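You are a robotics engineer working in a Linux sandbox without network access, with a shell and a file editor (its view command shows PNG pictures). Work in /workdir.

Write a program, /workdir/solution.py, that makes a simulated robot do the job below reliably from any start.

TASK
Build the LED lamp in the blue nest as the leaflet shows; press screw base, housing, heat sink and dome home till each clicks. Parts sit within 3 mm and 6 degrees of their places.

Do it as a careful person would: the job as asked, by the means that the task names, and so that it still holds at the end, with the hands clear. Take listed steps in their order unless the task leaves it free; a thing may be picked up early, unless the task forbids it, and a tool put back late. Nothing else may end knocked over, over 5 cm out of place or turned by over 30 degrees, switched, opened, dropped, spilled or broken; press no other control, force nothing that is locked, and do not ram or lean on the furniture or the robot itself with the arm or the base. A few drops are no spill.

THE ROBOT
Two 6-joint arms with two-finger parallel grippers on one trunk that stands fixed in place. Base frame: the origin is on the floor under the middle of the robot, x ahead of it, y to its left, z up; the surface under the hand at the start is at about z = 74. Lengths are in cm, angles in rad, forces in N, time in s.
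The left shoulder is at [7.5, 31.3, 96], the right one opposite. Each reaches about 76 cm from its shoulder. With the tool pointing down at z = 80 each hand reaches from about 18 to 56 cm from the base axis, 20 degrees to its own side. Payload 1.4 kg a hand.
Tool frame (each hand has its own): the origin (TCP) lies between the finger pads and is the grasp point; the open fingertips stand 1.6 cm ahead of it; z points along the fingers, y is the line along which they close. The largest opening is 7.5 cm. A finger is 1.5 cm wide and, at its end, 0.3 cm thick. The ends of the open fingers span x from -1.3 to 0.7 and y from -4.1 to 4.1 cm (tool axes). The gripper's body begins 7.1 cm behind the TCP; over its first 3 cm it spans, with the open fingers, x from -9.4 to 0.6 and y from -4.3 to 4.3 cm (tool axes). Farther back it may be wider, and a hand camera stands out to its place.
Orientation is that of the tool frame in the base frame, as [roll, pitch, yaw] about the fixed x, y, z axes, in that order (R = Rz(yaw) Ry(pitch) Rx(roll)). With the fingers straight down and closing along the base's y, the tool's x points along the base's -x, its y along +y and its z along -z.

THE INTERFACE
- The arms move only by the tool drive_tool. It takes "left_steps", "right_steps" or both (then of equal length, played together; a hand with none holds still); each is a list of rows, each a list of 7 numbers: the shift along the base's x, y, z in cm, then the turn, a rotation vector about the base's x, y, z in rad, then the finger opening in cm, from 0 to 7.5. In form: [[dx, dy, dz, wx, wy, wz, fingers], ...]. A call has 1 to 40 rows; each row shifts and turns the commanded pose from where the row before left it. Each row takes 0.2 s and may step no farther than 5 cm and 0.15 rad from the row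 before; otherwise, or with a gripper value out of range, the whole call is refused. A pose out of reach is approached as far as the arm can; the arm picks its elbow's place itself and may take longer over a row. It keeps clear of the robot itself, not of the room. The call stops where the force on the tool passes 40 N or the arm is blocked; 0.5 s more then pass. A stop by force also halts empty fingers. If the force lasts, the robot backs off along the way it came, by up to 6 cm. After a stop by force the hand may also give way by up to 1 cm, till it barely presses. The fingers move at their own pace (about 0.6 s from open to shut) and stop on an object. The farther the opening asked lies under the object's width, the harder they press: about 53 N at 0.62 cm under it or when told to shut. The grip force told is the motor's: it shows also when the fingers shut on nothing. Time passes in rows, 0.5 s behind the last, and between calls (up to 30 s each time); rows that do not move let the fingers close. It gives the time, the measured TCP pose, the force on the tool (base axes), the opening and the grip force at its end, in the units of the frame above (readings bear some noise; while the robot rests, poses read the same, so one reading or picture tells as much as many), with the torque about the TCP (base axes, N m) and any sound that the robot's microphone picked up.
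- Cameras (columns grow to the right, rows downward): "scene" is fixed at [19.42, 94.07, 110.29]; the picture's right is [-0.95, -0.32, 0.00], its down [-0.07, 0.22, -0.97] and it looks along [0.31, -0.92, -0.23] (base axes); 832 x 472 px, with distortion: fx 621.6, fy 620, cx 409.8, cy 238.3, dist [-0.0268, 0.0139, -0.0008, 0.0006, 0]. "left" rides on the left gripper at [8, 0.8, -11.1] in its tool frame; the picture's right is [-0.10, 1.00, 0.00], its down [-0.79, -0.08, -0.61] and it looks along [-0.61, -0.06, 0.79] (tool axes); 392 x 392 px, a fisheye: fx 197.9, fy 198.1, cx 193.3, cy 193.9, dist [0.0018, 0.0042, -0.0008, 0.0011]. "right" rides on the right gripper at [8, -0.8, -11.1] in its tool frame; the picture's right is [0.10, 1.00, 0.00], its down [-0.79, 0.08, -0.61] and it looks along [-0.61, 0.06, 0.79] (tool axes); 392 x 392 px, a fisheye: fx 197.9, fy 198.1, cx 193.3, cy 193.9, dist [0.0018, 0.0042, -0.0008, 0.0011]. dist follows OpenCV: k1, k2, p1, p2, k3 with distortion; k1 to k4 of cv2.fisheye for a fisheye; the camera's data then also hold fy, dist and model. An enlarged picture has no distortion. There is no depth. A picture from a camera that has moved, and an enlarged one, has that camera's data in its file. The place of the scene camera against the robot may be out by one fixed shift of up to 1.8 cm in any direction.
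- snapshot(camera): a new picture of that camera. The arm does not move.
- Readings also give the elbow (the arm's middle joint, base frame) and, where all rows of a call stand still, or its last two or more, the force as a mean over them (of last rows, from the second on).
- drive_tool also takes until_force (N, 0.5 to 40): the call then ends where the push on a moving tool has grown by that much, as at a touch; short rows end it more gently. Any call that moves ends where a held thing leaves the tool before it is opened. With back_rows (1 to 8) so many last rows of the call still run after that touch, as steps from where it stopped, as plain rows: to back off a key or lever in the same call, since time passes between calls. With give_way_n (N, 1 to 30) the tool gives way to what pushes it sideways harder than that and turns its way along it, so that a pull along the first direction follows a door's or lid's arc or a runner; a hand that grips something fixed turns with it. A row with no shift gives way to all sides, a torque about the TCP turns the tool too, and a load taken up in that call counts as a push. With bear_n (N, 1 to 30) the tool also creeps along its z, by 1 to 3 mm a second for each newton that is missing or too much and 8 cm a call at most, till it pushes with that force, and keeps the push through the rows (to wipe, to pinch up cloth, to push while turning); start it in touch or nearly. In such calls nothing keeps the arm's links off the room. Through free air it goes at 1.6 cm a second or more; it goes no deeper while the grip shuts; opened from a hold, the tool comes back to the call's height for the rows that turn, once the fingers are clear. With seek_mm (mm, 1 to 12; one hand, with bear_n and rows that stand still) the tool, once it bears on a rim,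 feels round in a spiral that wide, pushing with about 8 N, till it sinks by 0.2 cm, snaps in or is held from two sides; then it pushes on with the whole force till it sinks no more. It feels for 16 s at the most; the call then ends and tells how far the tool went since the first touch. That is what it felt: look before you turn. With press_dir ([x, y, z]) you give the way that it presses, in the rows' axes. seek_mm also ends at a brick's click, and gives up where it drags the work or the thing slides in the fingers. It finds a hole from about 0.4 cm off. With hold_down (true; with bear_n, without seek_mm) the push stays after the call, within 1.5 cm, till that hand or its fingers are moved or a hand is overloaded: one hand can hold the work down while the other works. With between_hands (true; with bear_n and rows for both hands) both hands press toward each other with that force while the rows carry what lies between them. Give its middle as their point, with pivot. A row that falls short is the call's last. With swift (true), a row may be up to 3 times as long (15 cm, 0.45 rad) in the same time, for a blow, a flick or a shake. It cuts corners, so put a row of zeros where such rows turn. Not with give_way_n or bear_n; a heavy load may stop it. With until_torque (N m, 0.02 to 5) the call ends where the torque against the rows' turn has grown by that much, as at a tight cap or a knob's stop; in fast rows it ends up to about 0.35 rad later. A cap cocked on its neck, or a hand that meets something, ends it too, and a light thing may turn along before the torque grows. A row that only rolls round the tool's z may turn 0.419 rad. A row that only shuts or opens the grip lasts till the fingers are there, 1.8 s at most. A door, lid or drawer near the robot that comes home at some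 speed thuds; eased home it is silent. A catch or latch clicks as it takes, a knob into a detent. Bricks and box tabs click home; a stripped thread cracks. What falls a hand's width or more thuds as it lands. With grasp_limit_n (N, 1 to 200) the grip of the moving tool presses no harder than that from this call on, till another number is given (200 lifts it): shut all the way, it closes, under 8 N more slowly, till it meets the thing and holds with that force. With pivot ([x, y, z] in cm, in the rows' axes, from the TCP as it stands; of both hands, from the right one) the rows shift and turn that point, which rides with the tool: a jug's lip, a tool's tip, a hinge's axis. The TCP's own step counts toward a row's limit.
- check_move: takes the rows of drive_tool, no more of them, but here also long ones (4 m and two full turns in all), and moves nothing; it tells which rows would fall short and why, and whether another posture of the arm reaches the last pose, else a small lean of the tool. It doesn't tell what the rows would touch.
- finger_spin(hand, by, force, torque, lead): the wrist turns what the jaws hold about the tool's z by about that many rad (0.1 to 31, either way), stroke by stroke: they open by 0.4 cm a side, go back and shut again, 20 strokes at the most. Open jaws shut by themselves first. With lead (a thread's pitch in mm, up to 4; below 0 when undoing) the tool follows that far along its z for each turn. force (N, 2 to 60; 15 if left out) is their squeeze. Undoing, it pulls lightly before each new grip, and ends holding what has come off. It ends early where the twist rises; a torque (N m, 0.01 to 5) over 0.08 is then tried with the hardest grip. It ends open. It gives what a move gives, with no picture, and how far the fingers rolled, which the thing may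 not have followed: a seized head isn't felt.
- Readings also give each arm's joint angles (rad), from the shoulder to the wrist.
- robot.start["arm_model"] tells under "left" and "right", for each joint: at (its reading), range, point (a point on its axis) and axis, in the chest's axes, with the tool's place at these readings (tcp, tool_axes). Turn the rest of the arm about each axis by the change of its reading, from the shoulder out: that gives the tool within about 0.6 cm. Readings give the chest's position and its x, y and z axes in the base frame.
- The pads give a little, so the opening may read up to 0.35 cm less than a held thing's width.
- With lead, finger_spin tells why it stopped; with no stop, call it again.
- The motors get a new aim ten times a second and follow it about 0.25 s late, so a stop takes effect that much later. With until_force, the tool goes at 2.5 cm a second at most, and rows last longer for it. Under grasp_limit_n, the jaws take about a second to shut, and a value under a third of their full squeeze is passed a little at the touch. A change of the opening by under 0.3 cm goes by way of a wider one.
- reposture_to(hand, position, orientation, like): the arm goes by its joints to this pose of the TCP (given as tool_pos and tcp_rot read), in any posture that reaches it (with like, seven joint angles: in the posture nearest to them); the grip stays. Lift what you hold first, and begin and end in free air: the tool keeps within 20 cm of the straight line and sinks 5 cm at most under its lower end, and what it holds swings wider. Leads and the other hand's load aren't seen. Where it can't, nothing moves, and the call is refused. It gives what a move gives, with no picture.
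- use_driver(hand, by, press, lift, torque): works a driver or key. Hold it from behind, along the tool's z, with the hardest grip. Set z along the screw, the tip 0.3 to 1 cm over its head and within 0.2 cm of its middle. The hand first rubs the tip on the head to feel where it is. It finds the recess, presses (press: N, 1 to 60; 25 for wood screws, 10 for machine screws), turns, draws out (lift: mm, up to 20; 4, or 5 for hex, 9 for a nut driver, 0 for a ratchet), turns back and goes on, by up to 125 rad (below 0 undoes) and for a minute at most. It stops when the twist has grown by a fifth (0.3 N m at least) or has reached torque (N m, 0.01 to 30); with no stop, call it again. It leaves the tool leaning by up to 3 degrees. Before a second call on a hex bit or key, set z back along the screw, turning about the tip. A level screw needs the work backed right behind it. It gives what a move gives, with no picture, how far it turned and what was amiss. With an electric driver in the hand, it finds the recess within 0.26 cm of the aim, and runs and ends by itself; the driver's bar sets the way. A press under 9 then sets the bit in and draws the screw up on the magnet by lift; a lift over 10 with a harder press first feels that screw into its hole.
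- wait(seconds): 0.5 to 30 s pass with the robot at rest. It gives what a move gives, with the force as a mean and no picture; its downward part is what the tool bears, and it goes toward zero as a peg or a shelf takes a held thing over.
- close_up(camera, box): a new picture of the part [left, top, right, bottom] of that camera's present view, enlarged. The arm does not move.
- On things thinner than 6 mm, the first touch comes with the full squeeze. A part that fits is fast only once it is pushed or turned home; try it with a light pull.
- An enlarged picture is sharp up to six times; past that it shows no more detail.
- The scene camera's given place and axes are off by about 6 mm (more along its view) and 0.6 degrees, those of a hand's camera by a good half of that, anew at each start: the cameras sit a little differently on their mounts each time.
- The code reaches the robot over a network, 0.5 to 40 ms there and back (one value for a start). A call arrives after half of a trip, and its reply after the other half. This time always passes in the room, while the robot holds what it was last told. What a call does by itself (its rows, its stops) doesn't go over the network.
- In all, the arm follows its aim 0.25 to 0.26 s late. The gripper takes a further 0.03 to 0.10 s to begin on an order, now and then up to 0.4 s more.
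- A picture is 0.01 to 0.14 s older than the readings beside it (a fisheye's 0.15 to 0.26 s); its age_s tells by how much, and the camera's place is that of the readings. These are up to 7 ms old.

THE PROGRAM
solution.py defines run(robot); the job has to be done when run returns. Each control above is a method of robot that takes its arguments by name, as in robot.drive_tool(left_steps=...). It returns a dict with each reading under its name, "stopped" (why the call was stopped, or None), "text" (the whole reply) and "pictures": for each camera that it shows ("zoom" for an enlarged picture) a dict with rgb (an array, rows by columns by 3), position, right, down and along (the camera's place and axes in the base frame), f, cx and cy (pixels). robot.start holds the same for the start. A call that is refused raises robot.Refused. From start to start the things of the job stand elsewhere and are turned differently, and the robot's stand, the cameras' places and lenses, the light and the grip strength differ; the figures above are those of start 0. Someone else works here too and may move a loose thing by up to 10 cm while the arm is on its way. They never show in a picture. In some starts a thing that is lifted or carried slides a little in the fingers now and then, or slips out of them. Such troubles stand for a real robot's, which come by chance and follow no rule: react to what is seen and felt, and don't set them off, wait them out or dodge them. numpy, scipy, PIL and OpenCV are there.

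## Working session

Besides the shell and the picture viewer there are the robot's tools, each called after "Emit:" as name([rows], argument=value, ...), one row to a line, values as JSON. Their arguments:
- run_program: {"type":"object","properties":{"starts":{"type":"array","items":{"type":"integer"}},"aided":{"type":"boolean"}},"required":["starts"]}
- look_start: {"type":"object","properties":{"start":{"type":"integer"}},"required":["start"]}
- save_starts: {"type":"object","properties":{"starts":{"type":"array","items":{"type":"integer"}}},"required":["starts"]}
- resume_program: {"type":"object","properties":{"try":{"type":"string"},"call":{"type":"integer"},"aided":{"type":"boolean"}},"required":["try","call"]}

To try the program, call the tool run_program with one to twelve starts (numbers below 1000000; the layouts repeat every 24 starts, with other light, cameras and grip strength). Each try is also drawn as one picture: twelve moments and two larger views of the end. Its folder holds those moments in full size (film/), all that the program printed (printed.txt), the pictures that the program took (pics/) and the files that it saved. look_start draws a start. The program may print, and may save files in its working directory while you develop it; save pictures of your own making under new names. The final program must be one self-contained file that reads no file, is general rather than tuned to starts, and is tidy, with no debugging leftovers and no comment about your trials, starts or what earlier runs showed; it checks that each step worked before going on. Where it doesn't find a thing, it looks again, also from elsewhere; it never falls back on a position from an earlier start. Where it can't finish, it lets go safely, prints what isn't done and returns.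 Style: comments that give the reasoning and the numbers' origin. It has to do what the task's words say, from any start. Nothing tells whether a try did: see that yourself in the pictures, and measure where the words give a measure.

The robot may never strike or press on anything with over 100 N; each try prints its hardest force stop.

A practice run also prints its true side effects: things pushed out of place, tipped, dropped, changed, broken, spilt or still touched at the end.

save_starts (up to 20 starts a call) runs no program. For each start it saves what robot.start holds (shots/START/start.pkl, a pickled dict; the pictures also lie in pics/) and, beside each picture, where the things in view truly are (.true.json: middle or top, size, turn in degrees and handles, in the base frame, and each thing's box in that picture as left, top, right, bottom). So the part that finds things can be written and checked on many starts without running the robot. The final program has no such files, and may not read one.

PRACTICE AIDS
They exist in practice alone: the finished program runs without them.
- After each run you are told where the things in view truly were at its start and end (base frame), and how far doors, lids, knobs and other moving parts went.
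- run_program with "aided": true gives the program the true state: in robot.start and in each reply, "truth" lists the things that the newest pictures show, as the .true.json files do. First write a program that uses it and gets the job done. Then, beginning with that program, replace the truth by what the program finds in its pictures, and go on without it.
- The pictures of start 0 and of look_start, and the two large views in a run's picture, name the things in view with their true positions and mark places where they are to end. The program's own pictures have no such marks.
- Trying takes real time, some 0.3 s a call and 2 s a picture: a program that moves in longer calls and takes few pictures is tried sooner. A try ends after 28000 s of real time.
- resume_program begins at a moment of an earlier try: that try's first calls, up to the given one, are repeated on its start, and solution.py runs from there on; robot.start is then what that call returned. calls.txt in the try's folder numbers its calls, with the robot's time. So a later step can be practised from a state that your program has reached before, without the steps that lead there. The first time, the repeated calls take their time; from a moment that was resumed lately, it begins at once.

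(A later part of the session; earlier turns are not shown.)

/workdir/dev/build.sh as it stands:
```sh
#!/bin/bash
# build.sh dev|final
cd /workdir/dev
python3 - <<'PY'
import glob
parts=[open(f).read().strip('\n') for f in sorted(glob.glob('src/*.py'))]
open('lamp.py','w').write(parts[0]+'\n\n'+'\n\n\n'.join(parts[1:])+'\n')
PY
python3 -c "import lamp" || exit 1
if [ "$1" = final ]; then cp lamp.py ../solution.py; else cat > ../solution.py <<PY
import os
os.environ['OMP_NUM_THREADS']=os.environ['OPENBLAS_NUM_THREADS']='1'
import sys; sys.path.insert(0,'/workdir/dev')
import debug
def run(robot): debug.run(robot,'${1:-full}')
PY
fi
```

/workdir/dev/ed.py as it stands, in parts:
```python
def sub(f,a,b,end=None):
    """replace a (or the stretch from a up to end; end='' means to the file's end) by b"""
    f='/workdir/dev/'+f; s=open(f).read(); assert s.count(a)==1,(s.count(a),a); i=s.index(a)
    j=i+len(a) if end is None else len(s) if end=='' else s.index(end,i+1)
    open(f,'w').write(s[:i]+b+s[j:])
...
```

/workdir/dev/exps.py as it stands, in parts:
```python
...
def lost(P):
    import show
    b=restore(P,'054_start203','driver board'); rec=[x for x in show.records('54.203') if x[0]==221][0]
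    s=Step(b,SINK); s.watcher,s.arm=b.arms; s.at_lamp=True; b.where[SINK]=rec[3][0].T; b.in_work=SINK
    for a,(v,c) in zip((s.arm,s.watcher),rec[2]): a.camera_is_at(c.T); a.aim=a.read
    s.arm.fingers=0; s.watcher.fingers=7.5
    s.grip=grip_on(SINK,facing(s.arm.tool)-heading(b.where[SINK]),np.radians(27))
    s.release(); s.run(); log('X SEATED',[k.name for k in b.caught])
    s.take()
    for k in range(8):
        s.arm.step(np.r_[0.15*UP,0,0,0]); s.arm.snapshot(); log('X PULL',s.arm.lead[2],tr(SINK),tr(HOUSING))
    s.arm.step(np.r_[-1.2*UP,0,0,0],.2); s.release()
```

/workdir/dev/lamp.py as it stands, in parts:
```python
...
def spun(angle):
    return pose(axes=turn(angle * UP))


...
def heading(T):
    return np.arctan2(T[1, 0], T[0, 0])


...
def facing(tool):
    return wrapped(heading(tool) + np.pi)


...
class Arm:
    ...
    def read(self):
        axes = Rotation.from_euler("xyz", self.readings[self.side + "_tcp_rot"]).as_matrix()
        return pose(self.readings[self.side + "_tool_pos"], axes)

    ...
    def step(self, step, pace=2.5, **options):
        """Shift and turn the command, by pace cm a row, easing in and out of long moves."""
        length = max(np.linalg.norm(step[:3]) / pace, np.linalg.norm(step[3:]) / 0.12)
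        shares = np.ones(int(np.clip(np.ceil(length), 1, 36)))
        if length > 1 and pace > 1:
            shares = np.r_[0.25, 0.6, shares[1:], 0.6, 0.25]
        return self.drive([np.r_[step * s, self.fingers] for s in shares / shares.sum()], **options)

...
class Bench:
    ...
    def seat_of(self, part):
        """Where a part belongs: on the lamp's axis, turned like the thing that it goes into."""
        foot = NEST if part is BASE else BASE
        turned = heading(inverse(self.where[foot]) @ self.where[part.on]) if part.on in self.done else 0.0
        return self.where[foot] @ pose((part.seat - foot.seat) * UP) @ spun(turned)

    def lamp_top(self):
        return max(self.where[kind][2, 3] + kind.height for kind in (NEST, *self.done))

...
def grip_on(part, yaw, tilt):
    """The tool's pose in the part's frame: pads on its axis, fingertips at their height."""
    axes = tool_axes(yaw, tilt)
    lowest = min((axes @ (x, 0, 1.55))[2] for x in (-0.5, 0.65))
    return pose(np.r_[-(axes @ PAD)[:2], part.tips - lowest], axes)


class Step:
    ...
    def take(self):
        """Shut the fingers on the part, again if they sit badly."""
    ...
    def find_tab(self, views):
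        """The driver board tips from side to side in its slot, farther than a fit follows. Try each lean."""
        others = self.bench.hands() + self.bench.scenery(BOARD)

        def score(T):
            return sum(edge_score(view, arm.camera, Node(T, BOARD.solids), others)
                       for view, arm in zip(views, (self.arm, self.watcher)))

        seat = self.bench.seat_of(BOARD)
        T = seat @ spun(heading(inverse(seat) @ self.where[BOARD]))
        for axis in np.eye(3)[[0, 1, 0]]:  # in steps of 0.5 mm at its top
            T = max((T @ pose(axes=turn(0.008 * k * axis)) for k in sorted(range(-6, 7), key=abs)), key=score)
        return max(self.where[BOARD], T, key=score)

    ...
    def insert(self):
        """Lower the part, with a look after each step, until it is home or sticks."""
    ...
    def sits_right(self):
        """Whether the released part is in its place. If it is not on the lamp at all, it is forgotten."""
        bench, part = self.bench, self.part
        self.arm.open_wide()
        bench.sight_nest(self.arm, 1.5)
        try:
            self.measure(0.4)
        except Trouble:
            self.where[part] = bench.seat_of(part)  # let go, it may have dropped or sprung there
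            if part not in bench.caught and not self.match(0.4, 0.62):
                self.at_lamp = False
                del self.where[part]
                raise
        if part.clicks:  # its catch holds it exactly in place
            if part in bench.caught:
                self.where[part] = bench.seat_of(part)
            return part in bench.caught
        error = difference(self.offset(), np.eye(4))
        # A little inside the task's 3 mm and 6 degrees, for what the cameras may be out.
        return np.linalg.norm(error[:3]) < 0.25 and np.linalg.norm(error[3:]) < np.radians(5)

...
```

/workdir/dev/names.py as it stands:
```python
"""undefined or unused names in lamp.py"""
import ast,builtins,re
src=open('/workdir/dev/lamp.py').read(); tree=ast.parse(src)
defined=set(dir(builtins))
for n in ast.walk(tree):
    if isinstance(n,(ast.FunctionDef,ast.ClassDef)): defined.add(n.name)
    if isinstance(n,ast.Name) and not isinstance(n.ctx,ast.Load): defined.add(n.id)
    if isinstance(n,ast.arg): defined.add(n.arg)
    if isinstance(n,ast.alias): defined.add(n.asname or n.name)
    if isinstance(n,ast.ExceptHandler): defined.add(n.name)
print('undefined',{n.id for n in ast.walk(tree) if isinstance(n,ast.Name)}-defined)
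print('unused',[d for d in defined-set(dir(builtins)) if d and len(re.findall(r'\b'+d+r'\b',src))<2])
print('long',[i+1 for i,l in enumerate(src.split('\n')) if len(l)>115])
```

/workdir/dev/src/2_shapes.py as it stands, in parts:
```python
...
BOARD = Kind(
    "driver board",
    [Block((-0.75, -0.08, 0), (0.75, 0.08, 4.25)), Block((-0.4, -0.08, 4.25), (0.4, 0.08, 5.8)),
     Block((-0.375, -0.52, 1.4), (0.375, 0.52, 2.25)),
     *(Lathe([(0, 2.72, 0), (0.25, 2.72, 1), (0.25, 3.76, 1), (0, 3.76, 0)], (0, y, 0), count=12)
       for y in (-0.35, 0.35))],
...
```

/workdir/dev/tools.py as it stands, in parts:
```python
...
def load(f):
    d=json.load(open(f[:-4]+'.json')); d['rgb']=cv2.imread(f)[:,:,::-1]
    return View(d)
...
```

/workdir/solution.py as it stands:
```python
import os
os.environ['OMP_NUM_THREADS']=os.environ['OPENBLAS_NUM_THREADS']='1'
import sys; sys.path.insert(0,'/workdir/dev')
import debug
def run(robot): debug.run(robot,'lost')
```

```bash
cd /workdir/dev; python3 - <<'E'
from ed import *
sub(J,"            self.where[part] = bench.seat_of(part)  # let go, it may have dropped or sprung there\n",
"            self.where[part] = self.on_seat()  # let go, it may have dropped or sprung there\n")
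sub(J,"""        seat = self.bench.seat_of(BOARD)
        T = seat @ spun(heading(inverse(seat) @ self.where[BOARD]))
""","""        T = self.bench.seated(BOARD)
""")
sub(J,"self.where[part] = self.on_seat()","self.where[part] = bench.seated(part)")
sub(B,"""    def lamp_top(self):""","""    def seated(self, part):
        \"\"\"A part's pose on its seat, turned as it was last seen.\"\"\"
        seat = self.seat_of(part)
        return seat @ spun(heading(inverse(seat) @ self.where[part]))

    def lamp_top(self):""")
E
./build.sh lost; python3 names.py; sed -n 1,200p src/2_shapes.py | grep -n -A14 "^SINK\|^DOME\|^class Kind" | head -80
python3 - <<'E'
import pickle,sys
sys.path.insert(0,'/workdir/dev')
import debug
f=open('/workdir/runs/055_start203/fits.pkl','rb')
for i in range(20):
    r=pickle.load(f)
print({k:(v['centre'],v['foot_top_z'],v['tilt']) for k,v in r[-1].items()})
E
```

```text
undefined set()
unused []
long []
40:class Kind:
41-    """A thing's shape and looks, and for a part, how it is held and where it goes."""
42-
43-    name: str
44-    solids: list
45-    radius: float
46-    height: float
47-    marks: list = ()  # (points, colour test, share of the points that must pass)
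48-    keyed: bool = False  # whether its turn about the upright shows in its outline
49-    widths: tuple = ()  # between the fingers: across its y and, if that differs, across its x
50-    tips: float = 0.0  # height of the fingertips on it: clear of what it goes into
51-    squeeze: float = 40.0
52-    on: "Kind" = None  # the thing that it goes on or into
53-    seat: float = 0.0  # its height over the nest's foot when it is home
54-    entry: float = 0.0  # how far above its seat it first can touch
--
119:SINK = Kind(
120-    "heat sink",
121-    [Lathe([(1.1, 0.2, 1), (1.3, 0, 0), (2.33, 0, 0), (2.45, 0.12, 1), (2.45, 0.5, 0), (2.7, 0.5, 1),
122-            (2.7, 1.4, 1), (2.357, 1.4, 1), (2.357, 1.875, 1), (2.243, 2, 1), (1.1, 2, 1),
123-            (1.1, 0.2, 0)])],
124-    radius=2.7, height=2.0, marks=[(ring(1.7, 2), is_metal, 0.7), (ring(0.6, 2), is_hollow, 0.6)],
125-    widths=(5.4,), tips=0.68, on=HOUSING, seat=7.5, entry=1.7, clicks=True)
126-
127-DIODES = Kind(
128-    "diode board",
129-    [Lathe([(0, 0, 0), (2.05, 0, 1), (2.05, 0.16, 1), (0, 0.16, 0)]),
130-     Block((-0.8, -0.585, 0.16), (0.8, 0.585, 1.055)),
131-     Block((-0.45, -0.13, 1.055), (0.45, 0.13, 1.056), spacing=0.1)],
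132-    radius=2.05, height=1.06, keyed=True, marks=[(ring(1.6, 0.22, 60), is_yellow, 0.12)],
133-    widths=(1.17, 1.6), tips=0.35, squeeze=25.0, on=BOARD, seat=9.5, entry=1.1)
--
135:DOME = Kind(
136-    "diffuser dome",
137-    [Lathe([(0, 0, 0), (2.75, 0, 1),
138-            *((2.75 * np.cos(a), 1.02 + 2.73 * np.sin(a), 0) for a in np.linspace(0, np.pi / 2, 25))])],
139-    radius=2.75, height=3.75,
140-    marks=[(np.vstack([ring(0.6, 3.6), ring(1.6, 3.2)]), is_pale, 0.9)],
141-    widths=(5.5,), tips=0.3, on=SINK, seat=8.96, entry=0.55, clicks=True)
142-
143-HOLDER = Kind(
144-    "parts holder",
145-    [Slab((-8.5, -3.2, 0), (8.5, 3.2, 0.8), 0.2), Block((-1.24, -0.62, 0.8), (1.24, 0.62, 2.0)),
146-     Lathe([(2.0, 0.8, 1), (2.0, 2.0, 1), (1.55, 2.0, 1), (1.39, 1.83, 1), (1.39, 0.8, 0)], (5.38, 0, 0))],
147-    radius=9.0, height=2.0, keyed=True,
148-    marks=[([(x, y, 0.8) for x in range(-7, 8, 2) for y in (-2.6, 2.6)], is_pale, 0.6),
149-           ([(x, y, 0.4) for x in range(-7, 8, 2) for y in (-4.2, 4.2)], is_green, 0.35)])
{'driver sleeve': ([46.0, -5.0, 81.1], [78.9, 83.3], 0), 'driver board': ([46.0, -5.0, 81.8], [78.9, 84.7], 1), 'diode board': ([32.2, 20.0, 76.3], [75.8, 76.8], 0), 'screw base': ([46.0, -5.0, 77.4], [76.1, 78.7], 0), 'lamp housing': ([46.0, -5.0, 80.0], [77.9, 82.1], 0), 'heat sink': ([46.0, -5.0, 82.6], [81.6, 83.6], 0), 'diffuser dome': ([54.8, -11.8, 75.9], [74.0, 77.8], 0), 'parts holder': ([34.9, 15.6, 75.0], [74.0, 76.0], 0), 'leaflet': ([75.9, -3.2, 87.3], [74.0, 100.5], 0)}
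```

Emit:
resume_program(try="054_start203", call=369, aided=true)

```text
start 203: the program ran to its end; ended at 394 s after 128 calls; force stops 0; side effects: none; picture: runs/056_start203/film.png
truly, at the start (base frame, cm): driver sleeve middle [53.2, -33.8, 76.2], turned -72.0 degrees; driver board middle [35.1, 15.6, 77.7], turned -57.0 degrees; diode board middle [32.2, 19.9, 76.3], turned -57.0 degrees; screw base middle [31.0, -16.4, 75.3], turned -35.0 degrees; lamp housing middle [54.1, -25.9, 76.1], turned 111.0 degrees; heat sink middle [53.2, 6.9, 75.0], turned 127.0 degrees; diffuser dome middle [54.8, -11.8, 75.9], turned -88.0 degrees; parts holder middle [35.1, 15.6, 75.0], turned -57.0 degrees
truly, at the end (base frame, cm): driver sleeve middle [46.0, -5.0, 81.0], turned -81.0 degrees; driver board middle [46.1, -5.0, 81.7], turned -81.0 degrees; diode board middle [32.2, 20.0, 76.3], turned -58.0 degrees; screw base middle [46.0, -5.0, 77.3], turned -44.0 degrees; lamp housing middle [46.0, -5.0, 79.9], turned 148.0 degrees; heat sink middle [46.0, -5.0, 82.5], turned 141.0 degrees; diffuser dome middle [54.8, -11.8, 75.9], turned -88.0 degrees; parts holder middle [34.9, 15.6, 75.0], turned -58.0 degrees; leaflet middle [75.9, -3.2, 87.3], turned -92.0 degrees
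lamp.Trouble: the fingers do not come to the heat sink
real 117s cpu 17s done 5
```

```bash
cd /workdir/dev; sed -n '11,200p' ../runs/056_start203/log.txt | cut -c1-230 | head -48
```

```text
[17 327s] LOGGER sits_right AttributeError("type object 'S' has no attribute 'off'")
[21 333s] meas [-0.01  0.00] h0.03 rot [0.4, -0.2, -0.0] lead [ 0.26  0.03 -0.21] F [-8.0, -1.0, -1.0] held [ 1.84 -0.06  4.46] o6.99 L0.2 f9 200/213 186/197 321/404 259/286 TRUE [46.0, -5.0] z81.6 tilt0 yaw140.0
[24 335s] meas [-0.00  0.00] h0.03 rot [0.4, -0.1, -0.0] lead [ 0.11  0.06 -0.40] F [-0.0, 0.0, 2.0] held [1.06 0.03 2.74] o6.99 L0.2 f10 189/208 115/120 329/401 243/263 TRUE [46.0, -5.0] z81.6 tilt0 yaw140.0
[27 336s] meas [0.00 0.00] h0.02 rot [0.4, -0.0, -0.0] lead [ 0.11  0.06 -0.43] F [1.0, 1.0, 0.0] held [0.70 0.02 2.32] o6.99 L0.3 f11 194/206 100/106 334/394 240/260 TRUE [46.0, -5.0] z81.6 tilt0 yaw140.0
[27 336s] ROUND heat sink [0.04 0.03]
[31 340s] meas [ 0.00 -0.01] h0.02 rot [0.4, -0.1, -0.0] lead [ 0.17  0.09 -0.27] F [-0.0, 0.0, 0.0] held [0.57 0.02 2.17] o5.16 L0.7 f12 176/187 108/115 333/394 249/264 TRUE [46.1, -5.1] z81.6 tilt0 yaw140.0
[31 340s] TOOK heat sink [ 0.02 -0.16] 5.16
[33 341s] sight_nest right True [-0.71 -1.46 -0.31] [-2.54 -0.70  0.97] f13 0.88
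[35 341s] meas [ 0.01 -0.01] h0.02 rot [0.5, -0.0, -0.0] lead [ 0.21  0.17 -0.46] F [-7.0, -0.0, 2.0] held [0.57 0.02 2.18] o5.16 L0.7 f14 176/187 102/114 304/350 248/264 TRUE [46.1, -5.1] z81.6 tilt0 yaw140.0
[38 343s] meas [ 0.01 -0.01] h0.00 rot [0.3, 0.0, -0.0] lead [ 0.12  0.13 -0.63] F [-4.0, -1.0, 1.0] held [0.58 0.01 2.16] o5.16 L0.7 f15 177/187 111/115 268/356 235/250 TRUE [46.1, -5.0] z81.5 tilt1 yaw140.0
[41 344s] meas [ 0.01 -0.01] h0.00 rot [0.3, 0.0, -0.0] lead [ 0.18  0.09 -0.77] F [-6.0, -2.0, 3.0] held [0.58 0.02 2.16] o5.16 L0.7 f16 177/187 108/113 286/351 235/249 TRUE [46.1, -5.0] z81.5 tilt1 yaw140.0
[44 345s] meas [ 0.01 -0.01] h0.00 rot [0.3, -0.0, -0.0] lead [ 0.18  0.15 -1.01] F [-3.0, 0.0, 4.0] held [0.58 0.01 2.16] o5.16 L0.7 f17 183/190 110/115 295/352 233/250 TRUE [46.1, -5.0] z81.5 tilt1 yaw140.0
[47 347s] meas [ 0.01 -0.01] h0.00 rot [0.2, -0.1, -0.0] lead [ 0.11  0.12 -1.27] F [-2.0, 1.0, 4.0] held [0.59 0.02 2.15] o5.16 L0.9 f18 182/188 107/112 287/351 232/249 TRUE [46.2, -5.0] z81.4 tilt1 yaw140.0
[47 347s] RELEASE heat sink
[50 352s] go right [0.25 0.19 0.51] [ 0.67 -1.07 -0.09] [45.15 -5.07 86.90]
[52 353s] sight_nest right True [-0.76 -1.49 -0.42] [-2.24 -0.59  1.06] f19 0.86
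[54 353s] meas [ 0.00 -0.01] h0.01 rot [0.0, -0.2, -0.0] lead [0.32 0.03 0.42] F [-0.0, 0.0, -0.0] held [1.47 0.08 4.85] o7.37 L0.1 f20 203/214 194/201 318/381 270/301 TRUE [46.0, -5.0] z81.5 tilt0 yaw140.0
[54 353s] INSPECT heat sink True off[0.01 0.01 0.01] rot[ 0.05 -0.21 -0.00] [ 0.03 -0.01  7.51] lean[0.02 0.11] yaw-0.0 TRUE [46.0, -5.0] z81.5 tilt0 yaw140.0
[54 353s] X SEATED ['lamp housing', 'heat sink']
[58 360s] NOMATCH 0.8 0.62 f21 162/178 64/97 159/495 214/283
[60 360s] meas [-0.04  0.12] h0.13 rot [0.8, -0.5, 0.0] lead [ 3.92  1.34 -0.10] F [-9.0, -4.0, -1.0] held [2.76 5.00 3.10] o6.97 L0.5 f22 191/207 52/96 252/397 171/275 TRUE [46.0, -5.0] z81.6 tilt0 yaw141.0
[63 362s] meas [-0.02  0.11] h0.12 rot [1.0, -0.3, 0.0] lead [5.44 0.86 0.97] F [3.0, -0.0, 1.0] held [2.40 5.39 2.61] o6.97 L0.5 f23 167/180 95/100 474/581 273/351 TRUE [46.0, -5.0] z81.6 tilt0 yaw141.0
[66 363s] meas [ 0.00 -0.12] h-0.01 rot [0.9, -1.4, 0.0] lead [5.04 0.89 0.41] F [5.0, 1.0, -0.0] held [2.25 5.08 2.94] o6.97 L0.7 f24 31/31 13/13 498/596 282/354 TRUE [46.0, -5.0] z81.6 tilt0 yaw141.0
[69 364s] meas [ 0.00 -0.12] h-0.01 rot [0.9, -1.4, 0.0] lead [5.13 0.65 0.33] F [4.0, -0.0, 1.0] held [2.25 5.01 2.91] o6.97 L0.5 f25 20/23 13/13 475/605 317/358 TRUE [46.0, -5.0] z81.6 tilt0 yaw141.0
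[72 366s] meas [ 0.00 -0.12] h-0.01 rot [0.9, -1.4, 0.0] lead [5.14 0.82 0.35] F [-7.0, -1.0, 0.0] held [2.25 5.01 2.90] o6.97 L0.6 f26 22/23 14/14 485/602 308/354 TRUE [46.0, -5.0] z81.6 tilt0 yaw141.0
[75 367s] meas [0.01 0.02] h0.06 rot [0.6, -0.4, 0.0] lead [5.15 0.93 0.29] F [-8.0, -2.0, 1.0] held [2.34 4.99 2.78] o6.97 L0.5 f27 178/195 96/101 366/449 236/270 TRUE [46.0, -5.0] z81.6 tilt0 yaw141.0
[78 369s] meas [0.01 0.02] h0.06 rot [0.6, -0.4, 0.0] lead [5.17 0.93 0.24] F [2.0, -1.0, 1.0] held [2.34 4.99 2.78] o6.97 L0.5 f28 0/0 14/14 514/612 328/370 TRUE [46.0, -5.0] z81.6 tilt0 yaw141.0
[81 370s] meas [0.01 0.02] h0.06 rot [0.6, -0.4, 0.0] lead [5.19 0.99 0.21] F [1.0, -1.0, 2.0] held [2.34 4.99 2.78] o6.97 L0.5 f29 0/0 14/14 519/614 330/370 TRUE [46.0, -5.0] z81.6 tilt0 yaw141.0
[84 371s] meas [0.01 0.02] h0.06 rot [0.6, -0.4, 0.0] lead [5.17 1.01 0.18] F [-0.0, -2.0, 2.0] held [2.34 4.98 2.78] o6.97 L0.7 f30 0/0 14/15 511/612 329/369 TRUE [46.1, -5.0] z81.6 tilt0 yaw141.0
[87 373s] meas [ 0.03 -0.28] h-0.13 rot [0.1, -1.6, 0.0] lead [5.22 1.04 0.19] F [-9.0, -4.0, 1.0] held [2.17 5.05 3.09] o6.97 L0.7 f31 30/31 14/14 509/610 327/369 TRUE [46.1, -5.0] z81.6 tilt0 yaw141.0
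[90 374s] meas [ 0.06 -0.34] h-0.16 rot [0.5, -1.4, 0.0] lead [5.07 0.40 0.09] F [-4.0, 0.0, 1.0] held [2.14 5.04 3.13] o6.97 L0.9 f32 32/44 32/35 435/611 291/370 TRUE [46.1, -4.9] z81.5 tilt1 yaw141.0
[93 376s] meas [0.01 0.03] h0.08 rot [0.5, -0.6, 0.0] lead [ 5.25  0.67 -0.09] F [-13.0, -1.0, 0.0] held [2.34 4.97 2.79] o6.97 L0.8 f33 188/206 89/94 337/424 238/272 TRUE [46.1, -5.0] z81.6 tilt1 yaw141.0
[96 377s] meas [0.01 0.03] h0.08 rot [0.5, -0.6, 0.0] lead [ 5.11  1.04 -0.10] F [-0.0, -2.0, 3.0] held [2.34 4.95 2.79] o6.97 L1.1 f34 23/23 15/15 515/609 324/362 TRUE [46.1, -4.9] z81.5 tilt1 yaw141.0
[99 378s] meas [0.01 0.03] h0.08 rot [0.5, -0.6, 0.0] lead [ 5.20  1.01 -0.12] F [-12.0, -4.0, 1.0] held [2.34 4.94 2.79] o6.97 L1.3 f35 20/22 13/13 512/610 333/368 TRUE [46.1, -4.9] z81.5 tilt1 yaw141.0
[102 380s] meas [0.01 0.06] h0.08 rot [0.3, -0.4, 0.0] lead [ 5.11  0.88 -0.18] F [-0.0, -2.0, 3.0] held [2.36 4.94 2.77] o6.97 L1.2 f36 183/194 100/105 493/582 321/360 TRUE [46.1, -4.9] z81.5 tilt1 yaw141.0
[105 381s] meas [0.01 0.06] h0.08 rot [0.3, -0.4, 0.0] lead [ 5.17  1.06 -0.19] F [-12.0, -4.0, 1.0] held [2.36 4.94 2.77] o6.97 L1.2 f37 23/23 14/15 510/606 326/362 TRUE [46.1, -4.9] z81.5 tilt1 yaw141.0
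[108 382s] meas [0.01 0.06] h0.08 rot [0.3, -0.4, 0.0] lead [ 5.11  1.04 -0.38] F [-6.0, -2.0, 3.0] held [2.35 4.94 2.77] o6.97 L1.2 f38 23/23 14/14 500/606 320/364 TRUE [46.1, -4.9] z81.5 tilt1 yaw141.0
[111 384s] meas [0.01 0.06] h0.08 rot [0.3, -0.4, 0.0] lead [ 5.17  1.09 -0.38] F [-9.0, -3.0, 2.0] held [2.36 4.94 2.77] o6.97 L1.2 f39 20/22 13/13 505/609 329/370 TRUE [46.1, -4.9] z81.5 tilt1 yaw141.0
[114 385s] meas [0.01 0.07] h0.08 rot [0.1, -0.3, 0.0] lead [ 5.10  1.06 -0.56] F [-5.0, -3.0, 3.0] held [2.37 4.92 2.76] o6.97 L1.4 f40 180/194 98/103 489/595 322/360 TRUE [46.1, -4.9] z81.5 tilt1 yaw141.0
[117 387s] meas [0.01 0.07] h0.08 rot [0.1, -0.3, 0.0] lead [ 5.12  1.05 -0.56] F [-12.0, -4.0, 3.0] held [2.36 4.92 2.78] o6.97 L1.4 f41 23/23 14/14 507/601 327/362 TRUE [46.1, -4.9] z81.5 tilt1 yaw141.0
[120 388s] meas [0.01 0.07] h0.08 rot [0.1, -0.3, 0.0] lead [ 5.14  1.09 -0.64] F [-10.0, -3.0, 2.0] held [2.37 4.92 2.77] o6.97 L1.4 f42 20/22 13/13 503/604 332/368 TRUE [46.1, -4.9] z81.5 tilt1 yaw141.0
[123 389s] meas [0.01 0.07] h0.08 rot [0.1, -0.3, 0.0] lead [ 5.11  1.05 -0.68] F [-10.0, -4.0, 2.0] held [2.36 4.92 2.78] o6.97 L1.4 f43 5/5 12/12 505/604 333/370 TRUE [46.1, -4.9] z81.5 tilt1 yaw141.0
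[123 389s] TROUBLE the fingers do not come to the heat sink
[123 389s] Traceback (most recent call last):
  File "/workdir/dev/debug.py", line 103, in run
    import exps; getattr(exps,mode)(P)
                 ~~~~~~~~~~~~~~~~~~^^^
  File "/workdir/dev/exps.py", line 110, in lost
```

```bash
cd /workdir/dev; python3 - <<'E'
s=open('exps.py').read()
s=s.replace("    s.take()\n    for k in range(8):\n        s.arm.step(np.r_[0.15*UP","    s.grip=grip_on(SINK,facing(s.arm.tool)-heading(b.where[SINK]),np.radians(27))\n    s.take()\n    for k in range(12):\n        s.arm.step(np.r_[0.15*UP")
open('exps.py','w').write(s)
E
```

```text
(no output)
```

Emit:
resume_program(try="054_start203", call=369, aided=true)

```text
start 203: the program ran to its end; ended at 390 s after 107 calls; force stops 0; side effects: none; picture: runs/057_start203/film.png
truly, at the start (base frame, cm): driver sleeve middle [53.2, -33.8, 76.2], turned -72.0 degrees; driver board middle [35.1, 15.6, 77.7], turned -57.0 degrees; diode board middle [32.2, 19.9, 76.3], turned -57.0 degrees; screw base middle [31.0, -16.4, 75.3], turned -35.0 degrees; lamp housing middle [54.1, -25.9, 76.1], turned 111.0 degrees; heat sink middle [53.2, 6.9, 75.0], turned 127.0 degrees; diffuser dome middle [54.8, -11.8, 75.9], turned -88.0 degrees; parts holder middle [35.1, 15.6, 75.0], turned -57.0 degrees
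truly, at the end (base frame, cm): driver sleeve middle [46.0, -5.0, 81.1], turned -84.0 degrees; driver board middle [46.0, -5.0, 81.8], turned -85.0 degrees; diode board middle [32.2, 20.0, 76.3], turned -58.0 degrees; screw base middle [46.0, -5.0, 77.4], turned -47.0 degrees; lamp housing middle [46.0, -5.0, 80.0], turned 145.0 degrees; heat sink middle [46.0, -5.0, 82.6], turned 138.0 degrees; diffuser dome middle [54.8, -11.8, 75.9], turned -88.0 degrees; parts holder middle [34.9, 15.6, 75.0], turned -58.0 degrees; leaflet middle [75.9, -3.2, 87.3], turned -92.0 degrees
real 119s cpu 11s done 5
```

```bash
cd /workdir/dev; grep -E "X |REPLY|TROUBLE" ../runs/057_start203/log.txt | cut -c1-200
```

```text
[15 327s] TROUBLE the heat sink is not to be made out at the lamp
[28 339s] REPLY drive_tool None ['heard: pop'] ['heard']
[50 352s] REPLY drive_tool None ['heard: snap'] ['heard']
[59 358s] X SEATED ['heat sink']
[81 372s] X PULL 0.4622738794972463 TRUE [46.1, -5.1] z81.6 tilt0 yaw138.0 TRUE [46.0, -5.0] z77.9 tilt0 yaw145.0
[83 374s] X PULL 0.5722738794972457 TRUE [46.0, -5.1] z81.6 tilt1 yaw138.0 TRUE [46.0, -5.1] z77.9 tilt1 yaw145.0
[85 374s] X PULL 0.612273879497252 TRUE [46.0, -5.1] z81.7 tilt1 yaw138.0 TRUE [46.0, -5.1] z78.0 tilt1 yaw145.0
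[87 375s] X PULL 0.6522738794972582 TRUE [46.0, -5.1] z81.8 tilt1 yaw138.0 TRUE [46.0, -5.1] z78.1 tilt1 yaw145.0
[89 376s] X PULL 0.7522738794972668 TRUE [46.0, -5.1] z81.9 tilt1 yaw138.0 TRUE [46.0, -5.1] z78.2 tilt1 yaw145.0
[91 377s] X PULL 0.6722738794972685 TRUE [46.0, -5.1] z82.1 tilt1 yaw138.0 TRUE [45.9, -5.1] z78.4 tilt1 yaw145.0
[93 378s] X PULL 0.7222738794972798 TRUE [45.9, -5.2] z82.2 tilt1 yaw138.0 TRUE [45.9, -5.2] z78.5 tilt1 yaw145.0
[95 379s] X PULL 0.7022738794972838 TRUE [45.9, -5.2] z82.3 tilt1 yaw138.0 TRUE [45.9, -5.2] z78.6 tilt1 yaw145.0
[97 380s] X PULL 0.7222738794972798 TRUE [45.9, -5.2] z82.5 tilt1 yaw138.0 TRUE [45.9, -5.2] z78.8 tilt1 yaw145.0
[99 381s] X PULL 0.7722738794972912 TRUE [45.9, -5.2] z82.6 tilt1 yaw138.0 TRUE [45.9, -5.2] z78.9 tilt1 yaw145.0
[101 382s] X PULL 0.702273879497298 TRUE [45.9, -5.2] z82.8 tilt1 yaw138.0 TRUE [45.8, -5.2] z79.1 tilt1 yaw145.0
[103 383s] X PULL 0.8122738794972975 TRUE [45.9, -5.2] z82.8 tilt1 yaw138.0 TRUE [45.8, -5.2] z79.1 tilt1 yaw145.0
```

```bash
cd /workdir/dev; ./build.sh full; cd ../runs; for r in 030 031 049 050 054; do for d in ${r}_*; do echo -n "$d: "; grep -o -E "heard: [a-z, ]+|INSPECT [a-z]+ [a-z]+ True|PRESS " $d/log.txt | sed -E 's/heard: //; s/INSPECT [a-z]+ ([a-z]{3})[a-z]* True/[\1]/' | tr '\n' ' '; echo; done; done | tail -38
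```

```text
031_start130: snap [bas] snap, pop [hou] [sle] [boa] snap [sin] [boa] snap [dom] PRESS  snap 
031_start131: snap [bas] snap, pop [hou] [sle] [boa] snap [sin] [boa] snap [dom] PRESS  snap 
049_start144: snap [bas] snap, pop [hou] [sle] [boa] snap [sin] [boa] snap [dom] PRESS  snap 
049_start145: snap [bas] snap, pop [hou] [sle] [boa] snap [sin] [boa] snap [dom] PRESS  snap 
049_start146: snap [bas] snap, pop [hou] [sle] [boa] snap [sin] [boa] snap [dom] PRESS  snap 
049_start147: snap [bas] snap, pop [hou] [sle] [boa] snap [sin] [boa] snap [dom] PRESS  snap 
049_start148: snap [bas] snap [hou] [sle] pop 
049_start149: snap [bas] snap, pop [hou] [sle] [boa] snap [sin] [boa] snap [dom] PRESS  snap 
049_start150: snap [bas] snap, pop [hou] [sle] [boa] snap [sin] [boa] snap [dom] PRESS  snap 
049_start151: snap pop snap [bas] snap, pop [hou] [sle] [boa] snap [sin] [boa] snap [dom] PRESS  snap 
049_start152: snap [bas] snap, pop [hou] [sle] [boa] snap [sin] [boa] snap [dom] PRESS  snap 
049_start153: snap [bas] snap pop [hou] [sle] [boa] snap [sin] [boa] snap [dom] PRESS  snap 
049_start154: snap [bas] snap, pop [hou] [sle] [boa] snap [sin] [boa] snap [dom] PRESS  snap 
049_start155: snap [bas] snap [hou] [sle] [boa] pop, snap [sin] [boa] snap [dom] PRESS  snap 
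050_start124: snap [bas] snap, pop [hou] [sle] [boa] snap [sin] [boa] snap [dom] PRESS  snap 
050_start148: snap [bas] snap, pop [hou] [sle] [boa] snap [sin] [boa] snap [dom] PRESS  snap 
050_start168: snap [bas] snap, pop [hou] [sle] [boa] snap [sin] [boa] snap [dom] PRESS  snap 
050_start169: snap [bas] snap, pop [hou] [sle] [boa] snap [sin] [boa] snap [dom] PRESS  PRESS  snap 
050_start170: snap [bas] snap, pop [hou] [sle] [boa] [sin] [boa] snap [dom] PRESS  snap 
050_start171: snap [bas] snap, pop [hou] [sle] [boa] snap [sin] [boa] snap [dom] PRESS  snap 
050_start173: snap [bas] snap, pop [hou] [sle] [boa] snap [sin] [boa] snap [dom] PRESS  snap 
050_start174: snap [bas] snap, pop [hou] [sle] [boa] snap [sin] [boa] snap [dom] PRESS  snap 
050_start175: snap [bas] snap, pop [hou] [sle] [boa] snap [sin] [boa] snap [dom] PRESS  snap 
050_start176: snap [bas] snap, pop [hou] [sle] [boa] snap [sin] [boa] snap [dom] PRESS  snap 
050_start177: snap [bas] snap, pop [hou] [sle] [boa] snap [sin] [boa] snap [dom] PRESS  snap 
050_start178: 
054_start178: snap [bas] snap, pop [hou] [sle] [boa] snap [sin] [boa] snap [dom] PRESS  PRESS  PRESS  snap 
054_start192: snap [bas] snap, pop [hou] [sle] [boa] snap [sin] [boa] snap [dom] PRESS  snap 
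054_start193: snap [bas] snap, pop [hou] [sle] [boa] snap [sin] [boa] snap [dom] PRESS  snap 
054_start194: snap [bas] snap, pop [hou] [sle] [boa] snap [sin] [boa] snap [dom] PRESS  snap 
054_start195: snap [bas] snap, pop [hou] [sle] [boa] snap [sin] [boa] snap [dom] PRESS  PRESS  snap 
054_start196: snap pop snap [bas] snap, pop [hou] [sle] [boa] snap [sin] [boa] snap [dom] PRESS  snap 
054_start197: snap [bas] snap, pop [hou] [sle] [boa] snap [sin] [boa] snap [dom] PRESS  snap 
054_start198: snap [bas] snap, pop [hou] [sle] [boa] snap [sin] [boa] snap [dom] PRESS  snap 
054_start199: snap [bas] snap, pop [hou] [sle] [boa] snap [sin] [boa] snap [dom] PRESS  snap 
054_start200: snap [bas] snap, pop [hou] [sle] [boa] snap [sin] [boa] snap [dom] PRESS  snap 
054_start201: snap [bas] snap, pop [hou] [sle] [boa] snap [sin] [boa] snap [dom] PRESS  snap 
054_start203: snap [bas] snap [hou] [sle] pop [boa] 
```

Emit:
run_program(starts=[216,217,218,219,220,221,222,223,224,225,226,227], aided=true)

```text
start 216: the program ran to its end; ended at 593 s after 583 calls; force stops 0; side effects: none; picture: runs/058_start216/film.png
truly, at the start (base frame, cm): driver sleeve middle [56.1, 6.1, 76.2], turned -142.0 degrees; driver board middle [52.2, 27.2, 77.7], turned -110.0 degrees; diode board middle [53.9, 32.1, 76.3], turned -110.0 degrees; screw base middle [32.2, 14.1, 75.3], turned 134.0 degrees; lamp housing middle [46.1, 13.4, 76.1], turned 85.0 degrees; heat sink middle [37.6, -4.6, 75.0], turned -111.0 degrees; diffuser dome middle [44.8, -16.3, 75.9], turned -89.0 degrees; parts holder middle [52.2, 27.2, 75.0], turned -110.0 degrees
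truly, at the end (base frame, cm): driver sleeve middle [51.0, 5.0, 81.0], turned -86.0 degrees; diode board middle [51.1, 5.0, 84.1], turned -85.0 degrees; screw base middle [51.0, 5.0, 77.3], turned 141.0 degrees; lamp housing middle [51.0, 5.0, 79.9], turned 83.0 degrees; heat sink middle [51.0, 5.0, 82.5], turned -93.0 degrees; diffuser dome middle [51.0, 5.0, 84.8], turned -68.0 degrees; parts holder middle [52.1, 27.2, 75.0], turned -110.0 degrees
Trouble: the left arm was stopped: stopped in row 8 (left hand): the held thing left the tool; the commanded pose is now the measured one.
Trouble: the heat sink has slipped out of the fingers.
The lamp is built; all four catches hold.
real 810s cpu 43s done 7

start 217: the program ran to its end; ended at 594 s after 604 calls; force stops 0; side effects: none; picture: runs/058_start217/film.png
truly, at the start (base frame, cm): driver sleeve middle [33.8, -28.3, 76.2], turned -19.0 degrees; driver board middle [48.8, 15.6, 77.7], turned -103.0 degrees; diode board middle [49.9, 20.7, 76.3], turned -103.0 degrees; screw base middle [26.4, 16.2, 75.3], turned 82.0 degrees; lamp housing middle [47.0, -25.2, 76.1], turned 115.0 degrees; heat sink middle [33.7, 2.6, 75.0], turned -5.0 degrees; diffuser dome middle [26.7, -9.1, 75.9], turned -170.0 degrees; parts holder middle [48.8, 15.6, 75.0], turned -103.0 degrees; leaflet middle [69.2, -6.5, 87.3], turned -98.0 degrees
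truly, at the end (base frame, cm): driver sleeve middle [45.9, -5.0, 81.0], turned 90.0 degrees; driver board middle [46.0, -5.1, 81.7], turned -90.0 degrees; diode board middle [46.0, -5.1, 84.1], turned -90.0 degrees; screw base middle [46.0, -5.0, 77.3], turned 106.0 degrees; lamp housing middle [46.0, -5.0, 79.9], turned 140.0 degrees; heat sink middle [46.0, -5.0, 82.5], turned -23.0 degrees; diffuser dome middle [46.0, -5.0, 84.8], turned 159.0 degrees; parts holder middle [48.7, 15.6, 75.0], turned -102.0 degrees
Trouble: the driver sleeve is not where it was seen.
The lamp is built; all four catches hold.
real 806s cpu 51s done 7

start 218: the program ran to its end; ended at 495 s after 495 calls; force stops 0; side effects: none; picture: runs/058_start218/film.png
truly, at the start (base frame, cm): driver sleeve middle [58.6, 6.5, 76.2], turned 54.0 degrees; driver board middle [49.7, 23.1, 77.7], turned -98.0 degrees; diode board middle [50.4, 28.2, 76.3], turned -98.0 degrees; screw base middle [40.1, -7.2, 75.3], turned 163.0 degrees; lamp housing middle [46.1, -15.8, 76.1], turned 50.0 degrees; heat sink middle [31.4, -3.4, 75.0], turned 56.0 degrees; diffuser dome middle [37.8, 8.3, 75.9], turned -123.0 degrees; parts holder middle [49.7, 23.1, 75.0], turned -98.0 degrees
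truly, at the end (base frame, cm): driver sleeve middle [46.1, 0.0, 81.0], turned 91.0 degrees; driver board middle [46.1, 0.0, 81.7], turned -90.0 degrees; diode board middle [46.0, -0.1, 84.1], turned -90.0 degrees; screw base middle [46.0, 0.0, 77.3], turned 167.0 degrees; lamp housing middle [46.0, 0.0, 79.9], turned 66.0 degrees; heat sink middle [46.0, 0.0, 82.5], turned 49.0 degrees; diffuser dome middle [46.0, 0.0, 84.8], turned -126.0 degrees; parts holder middle [49.6, 23.1, 75.0], turned -99.0 degrees
The lamp is built; all four catches hold.
real 705s cpu 37s done 7

start 219: the program ran to its end; ended at 535 s after 557 calls; force stops 0; side effects: none; picture: runs/058_start219/film.png
truly, at the start (base frame, cm): driver sleeve middle [29.4, -26.7, 76.2], turned 151.0 degrees; driver board middle [53.2, 12.6, 77.7], turned -123.0 degrees; diode board middle [56.0, 17.0, 76.3], turned -123.0 degrees; screw base middle [42.0, 8.7, 75.3], turned 168.0 degrees; lamp housing middle [45.4, -18.2, 76.1], turned 97.0 degrees; heat sink middle [36.6, -14.7, 75.0], turned 82.0 degrees; diffuser dome middle [53.7, -23.1, 75.9], turned 177.0 degrees
truly, at the end (base frame, cm): driver sleeve middle [46.0, -5.0, 81.0], turned 95.0 degrees; driver board middle [46.0, -4.9, 81.7], turned 95.0 degrees; diode board middle [46.0, -4.9, 84.1], turned -86.0 degrees; screw base middle [46.0, -5.0, 77.3], turned 162.0 degrees; lamp housing middle [46.0, -5.0, 79.9], turned 116.0 degrees; heat sink middle [46.0, -5.0, 82.5], turned 90.0 degrees; diffuser dome middle [46.0, -5.0, 84.8], turned -155.0 degrees; parts holder middle [53.1, 12.6, 75.0], turned -123.0 degrees
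The lamp is built; all four catches hold.
real 796s cpu 43s done 7

start 220: the program ran to its end; ended at 622 s after 601 calls; force stops 0; side effects: none; picture: runs/058_start220/film.png
truly, at the start (base frame, cm): driver sleeve middle [52.2, -5.6, 76.2], turned -127.0 degrees; driver board middle [45.6, 32.3, 77.7], turned -101.0 degrees; diode board middle [46.6, 37.4, 76.3], turned -101.0 degrees; screw base middle [64.2, 6.4, 75.3], turned -175.0 degrees; lamp housing middle [40.6, 12.1, 76.1], turned 91.0 degrees; heat sink middle [38.6, -13.6, 75.0], turned 59.0 degrees; diffuser dome middle [57.7, 6.1, 75.9], turned 18.0 degrees; parts holder middle [45.6, 32.3, 75.0], turned -101.0 degrees
truly, at the end (base frame, cm): driver sleeve middle [51.0, 9.9, 81.0], turned -87.0 degrees; screw base middle [51.0, 10.0, 77.3], turned 173.0 degrees; lamp housing middle [51.0, 10.0, 79.9], turned 95.0 degrees; heat sink middle [51.0, 10.0, 82.5], turned 75.0 degrees; diffuser dome middle [51.0, 10.0, 84.8], turned 17.0 degrees; parts holder middle [45.6, 32.3, 75.0], turned -101.0 degrees
Trouble: the screw base is not where it was seen.
The lamp is built; all four catches hold.
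real 824s cpu 56s done 7

start 221: the program ran to its end; ended at 533 s after 548 calls; force stops 0; side effects: none; picture: runs/058_start221/film.png
truly, at the start (base frame, cm): driver sleeve middle [57.8, 4.6, 76.2], turned 119.0 degrees; driver board middle [49.2, 25.3, 77.7], turned -99.0 degrees; diode board middle [50.1, 30.4, 76.3], turned -99.0 degrees; screw base middle [31.0, 2.5, 75.3], turned 7.0 degrees; lamp housing middle [46.6, -9.8, 76.1], turned 3.0 degrees; heat sink middle [30.4, -8.6, 75.0], turned 0.0 degrees; diffuser dome middle [34.4, 9.5, 75.9], turned 63.0 degrees; parts holder middle [49.2, 25.3, 75.0], turned -99.0 degrees
truly, at the end (base frame, cm): driver sleeve middle [46.0, 5.0, 81.0], turned 91.0 degrees; driver board middle [45.9, 4.9, 81.7], turned 91.0 degrees; diode board middle [46.0, 5.0, 84.1], turned -90.0 degrees; screw base middle [46.0, 5.0, 77.3], turned 46.0 degrees; lamp housing middle [46.0, 5.0, 79.9], turned 18.0 degrees; heat sink middle [46.0, 5.0, 82.5], turned -1.0 degrees; diffuser dome middle [46.0, 5.0, 84.8], turned 72.0 degrees; parts holder middle [49.2, 25.3, 75.0], turned -99.0 degrees
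Trouble: the screw base is not where it was seen.
The lamp is built; all four catches hold.
real 775s cpu 52s done 7

start 222: the program ran to its end; ended at 539 s after 554 calls; force stops 0; side effects: none; picture: runs/058_start222/film.png
truly, at the start (base frame, cm): driver sleeve middle [48.7, -17.2, 76.2], turned 99.0 degrees; driver board middle [38.4, 24.4, 77.7], turned -63.0 degrees; diode board middle [36.1, 29.0, 76.3], turned -63.0 degrees; screw base middle [54.0, 1.4, 75.3], turned -164.0 degrees; lamp housing middle [62.9, 16.5, 76.1], turned 38.0 degrees; heat sink middle [38.0, 8.3, 75.0], turned -52.0 degrees; diffuser dome middle [62.1, -1.7, 75.9], turned -120.0 degrees; parts holder middle [38.4, 24.4, 75.0], turned -63.0 degrees
truly, at the end (base frame, cm): driver sleeve middle [50.9, 10.0, 81.0], turned 89.0 degrees; diode board middle [51.1, 10.1, 84.1], turned -89.0 degrees; screw base middle [51.0, 10.0, 77.3], turned -146.0 degrees; lamp housing middle [51.0, 10.0, 79.9], turned 27.0 degrees; heat sink middle [51.0, 10.0, 82.5], turned -39.0 degrees; diffuser dome middle [51.0, 10.0, 84.8], turned -125.0 degrees; parts holder middle [38.3, 24.4, 75.0], turned -64.0 degrees
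Trouble: the left arm was stopped: stopped in row 7 (left hand): the held thing left the tool; the commanded pose is now the measured one.
Trouble: the heat sink has slipped out of the fingers.
The lamp is built; all four catches hold.
real 807s cpu 43s done 7

start 223: the program ran to its end; ended at 512 s after 529 calls; force stops 0; side effects: none; picture: runs/058_start223/film.png
truly, at the start (base frame, cm): driver sleeve middle [39.8, 11.0, 76.2], turned -155.0 degrees; driver board middle [54.0, 19.7, 77.7], turned -118.0 degrees; diode board middle [56.4, 24.3, 76.3], turned -118.0 degrees; screw base middle [54.2, -20.7, 75.3], turned -148.0 degrees; lamp housing middle [40.1, -24.2, 76.1], turned -67.0 degrees; heat sink middle [46.2, -13.0, 75.0], turned -129.0 degrees; diffuser dome middle [30.8, 2.6, 75.9], turned -105.0 degrees
truly, at the end (base frame, cm): driver sleeve middle [46.0, -0.1, 81.0], turned -88.0 degrees; driver board middle [46.0, 0.0, 81.7], turned 92.0 degrees; diode board middle [46.0, -0.1, 84.1], turned -89.0 degrees; screw base middle [46.0, 0.0, 77.3], turned -117.0 degrees; lamp housing middle [46.0, 0.0, 79.9], turned -33.0 degrees; heat sink middle [46.0, 0.0, 82.5], turned -113.0 degrees; diffuser dome middle [46.0, 0.0, 84.8], turned -92.0 degrees; parts holder middle [54.0, 19.7, 75.0], turned -118.0 degrees
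The lamp is built; all four catches hold.
real 753s cpu 39s done 7

start 224: the program ran to its end; ended at 521 s after 555 calls; force stops 0; side effects: none; picture: runs/058_start224/film.png
truly, at the start (base frame, cm): driver sleeve middle [55.2, 3.8, 76.2], turned -13.0 degrees; driver board middle [49.0, 24.4, 77.7], turned -89.0 degrees; diode board middle [49.0, 29.6, 76.3], turned -89.0 degrees; screw base middle [56.4, 24.3, 75.3], turned 88.0 degrees; lamp housing middle [34.6, -8.5, 76.1], turned 50.0 degrees; heat sink middle [54.0, -17.3, 75.0], turned -99.0 degrees; diffuser dome middle [47.6, -8.5, 75.9], turned 100.0 degrees; parts holder middle [49.0, 24.4, 75.0], turned -89.0 degrees
truly, at the end (base frame, cm): driver sleeve middle [46.1, 5.0, 81.0], turned -90.0 degrees; driver board middle [46.0, 5.0, 81.7], turned -90.0 degrees; diode board middle [46.1, 5.1, 84.1], turned -90.0 degrees; screw base middle [46.0, 5.0, 77.3], turned 62.0 degrees; lamp housing middle [46.0, 5.0, 79.9], turned 54.0 degrees; heat sink middle [46.0, 5.0, 82.5], turned -73.0 degrees; diffuser dome middle [46.0, 5.0, 84.8], turned 114.0 degrees; parts holder middle [49.0, 24.4, 75.0], turned -89.0 degrees
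The lamp is built; all four catches hold.
real 777s cpu 40s done 7

start 225: the program ran to its end; ended at 883 s after 905 calls; force stops 0; side effects: none; picture: runs/058_start225/film.png
truly, at the start (base frame, cm): driver sleeve middle [39.5, -11.9, 76.2], turned 34.0 degrees; driver board middle [40.2, 6.4, 77.7], turned -107.0 degrees; diode board middle [41.8, 11.4, 76.3], turned -107.0 degrees; screw base middle [32.1, -10.9, 75.3], turned 55.0 degrees; lamp housing middle [56.1, 9.2, 76.1], turned -43.0 degrees; heat sink middle [49.9, -20.7, 75.0], turned -103.0 degrees; diffuser dome middle [51.2, -38.0, 75.9], turned 152.0 degrees; parts holder middle [40.2, 6.4, 75.0], turned -107.0 degrees
truly, at the end (base frame, cm): driver sleeve middle [51.0, -5.0, 81.0], turned 96.0 degrees; driver board middle [51.0, -4.9, 81.7], turned -85.0 degrees; diode board middle [51.0, -5.0, 84.1], turned -85.0 degrees; screw base middle [51.0, -5.0, 77.3], turned 45.0 degrees; lamp housing middle [51.0, -5.0, 79.9], turned -52.0 degrees; heat sink middle [51.0, -5.0, 82.5], turned -80.0 degrees; diffuser dome middle [51.0, -5.0, 84.8], turned -163.0 degrees; parts holder middle [40.2, 6.3, 75.0], turned -108.0 degrees
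Not home: screw base.
real 1129s cpu 60s done 7

start 226: the program ran to its end; ended at 568 s after 578 calls; force stops 0; side effects: none; picture: runs/058_start226/film.png
truly, at the start (base frame, cm): driver sleeve middle [45.5, -9.9, 76.2], turned 47.0 degrees; driver board middle [43.7, 21.7, 77.7], turned -119.0 degrees; diode board middle [46.2, 26.3, 76.3], turned -119.0 degrees; screw base middle [63.1, 7.5, 75.3], turned -155.0 degrees; lamp housing middle [63.2, -1.8, 76.1], turned 23.0 degrees; heat sink middle [34.4, -18.7, 75.0], turned -59.0 degrees; diffuser dome middle [44.3, -17.4, 75.9], turned 97.0 degrees; parts holder middle [43.7, 21.7, 75.0], turned -119.0 degrees
truly, at the end (base frame, cm): driver sleeve middle [51.0, 0.1, 81.0], turned 87.0 degrees; driver board middle [51.0, 0.1, 81.7], turned 88.0 degrees; diode board middle [51.0, 0.0, 84.1], turned -94.0 degrees; screw base middle [51.0, 0.0, 77.3], turned -166.0 degrees; lamp housing middle [51.0, 0.0, 79.9], turned 26.0 degrees; heat sink middle [51.0, 0.0, 82.5], turned -50.0 degrees; diffuser dome middle [51.0, 0.0, 84.8], turned 110.0 degrees; parts holder middle [43.7, 21.7, 75.0], turned -119.0 degrees
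Trouble: the lamp housing is not where it was seen.
The lamp is built; all four catches hold.
real 806s cpu 47s done 7

start 227: the program ran to its end; ended at 540 s after 551 calls; force stops 0; side effects: none; picture: runs/058_start227/film.png
truly, at the start (base frame, cm): driver sleeve middle [53.2, -33.8, 76.2], turned -72.0 degrees; driver board middle [35.1, 15.6, 77.7], turned -57.0 degrees; diode board middle [32.2, 19.9, 76.3], turned -57.0 degrees; screw base middle [31.0, -16.3, 75.3], turned -35.0 degrees; lamp housing middle [54.1, -25.9, 76.1], turned 111.0 degrees; heat sink middle [53.2, 6.9, 75.0], turned 127.0 degrees; diffuser dome middle [54.8, -11.8, 75.9], turned -88.0 degrees; parts holder middle [35.1, 15.6, 75.0], turned -57.0 degrees
truly, at the end (base frame, cm): driver sleeve middle [46.0, -5.0, 81.0], turned -83.0 degrees; driver board middle [46.0, -5.0, 81.7], turned -84.0 degrees; diode board middle [45.9, -4.9, 84.1], turned -85.0 degrees; screw base middle [46.0, -5.0, 77.3], turned -43.0 degrees; lamp housing middle [46.0, -5.0, 79.9], turned 149.0 degrees; heat sink middle [46.0, -5.0, 82.5], turned 138.0 degrees; diffuser dome middle [46.0, -5.0, 84.8], turned -61.0 degrees; parts holder middle [35.0, 15.5, 75.0], turned -57.0 degrees
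The lamp is built; all four catches hold.
real 805s cpu 41s done 7
```

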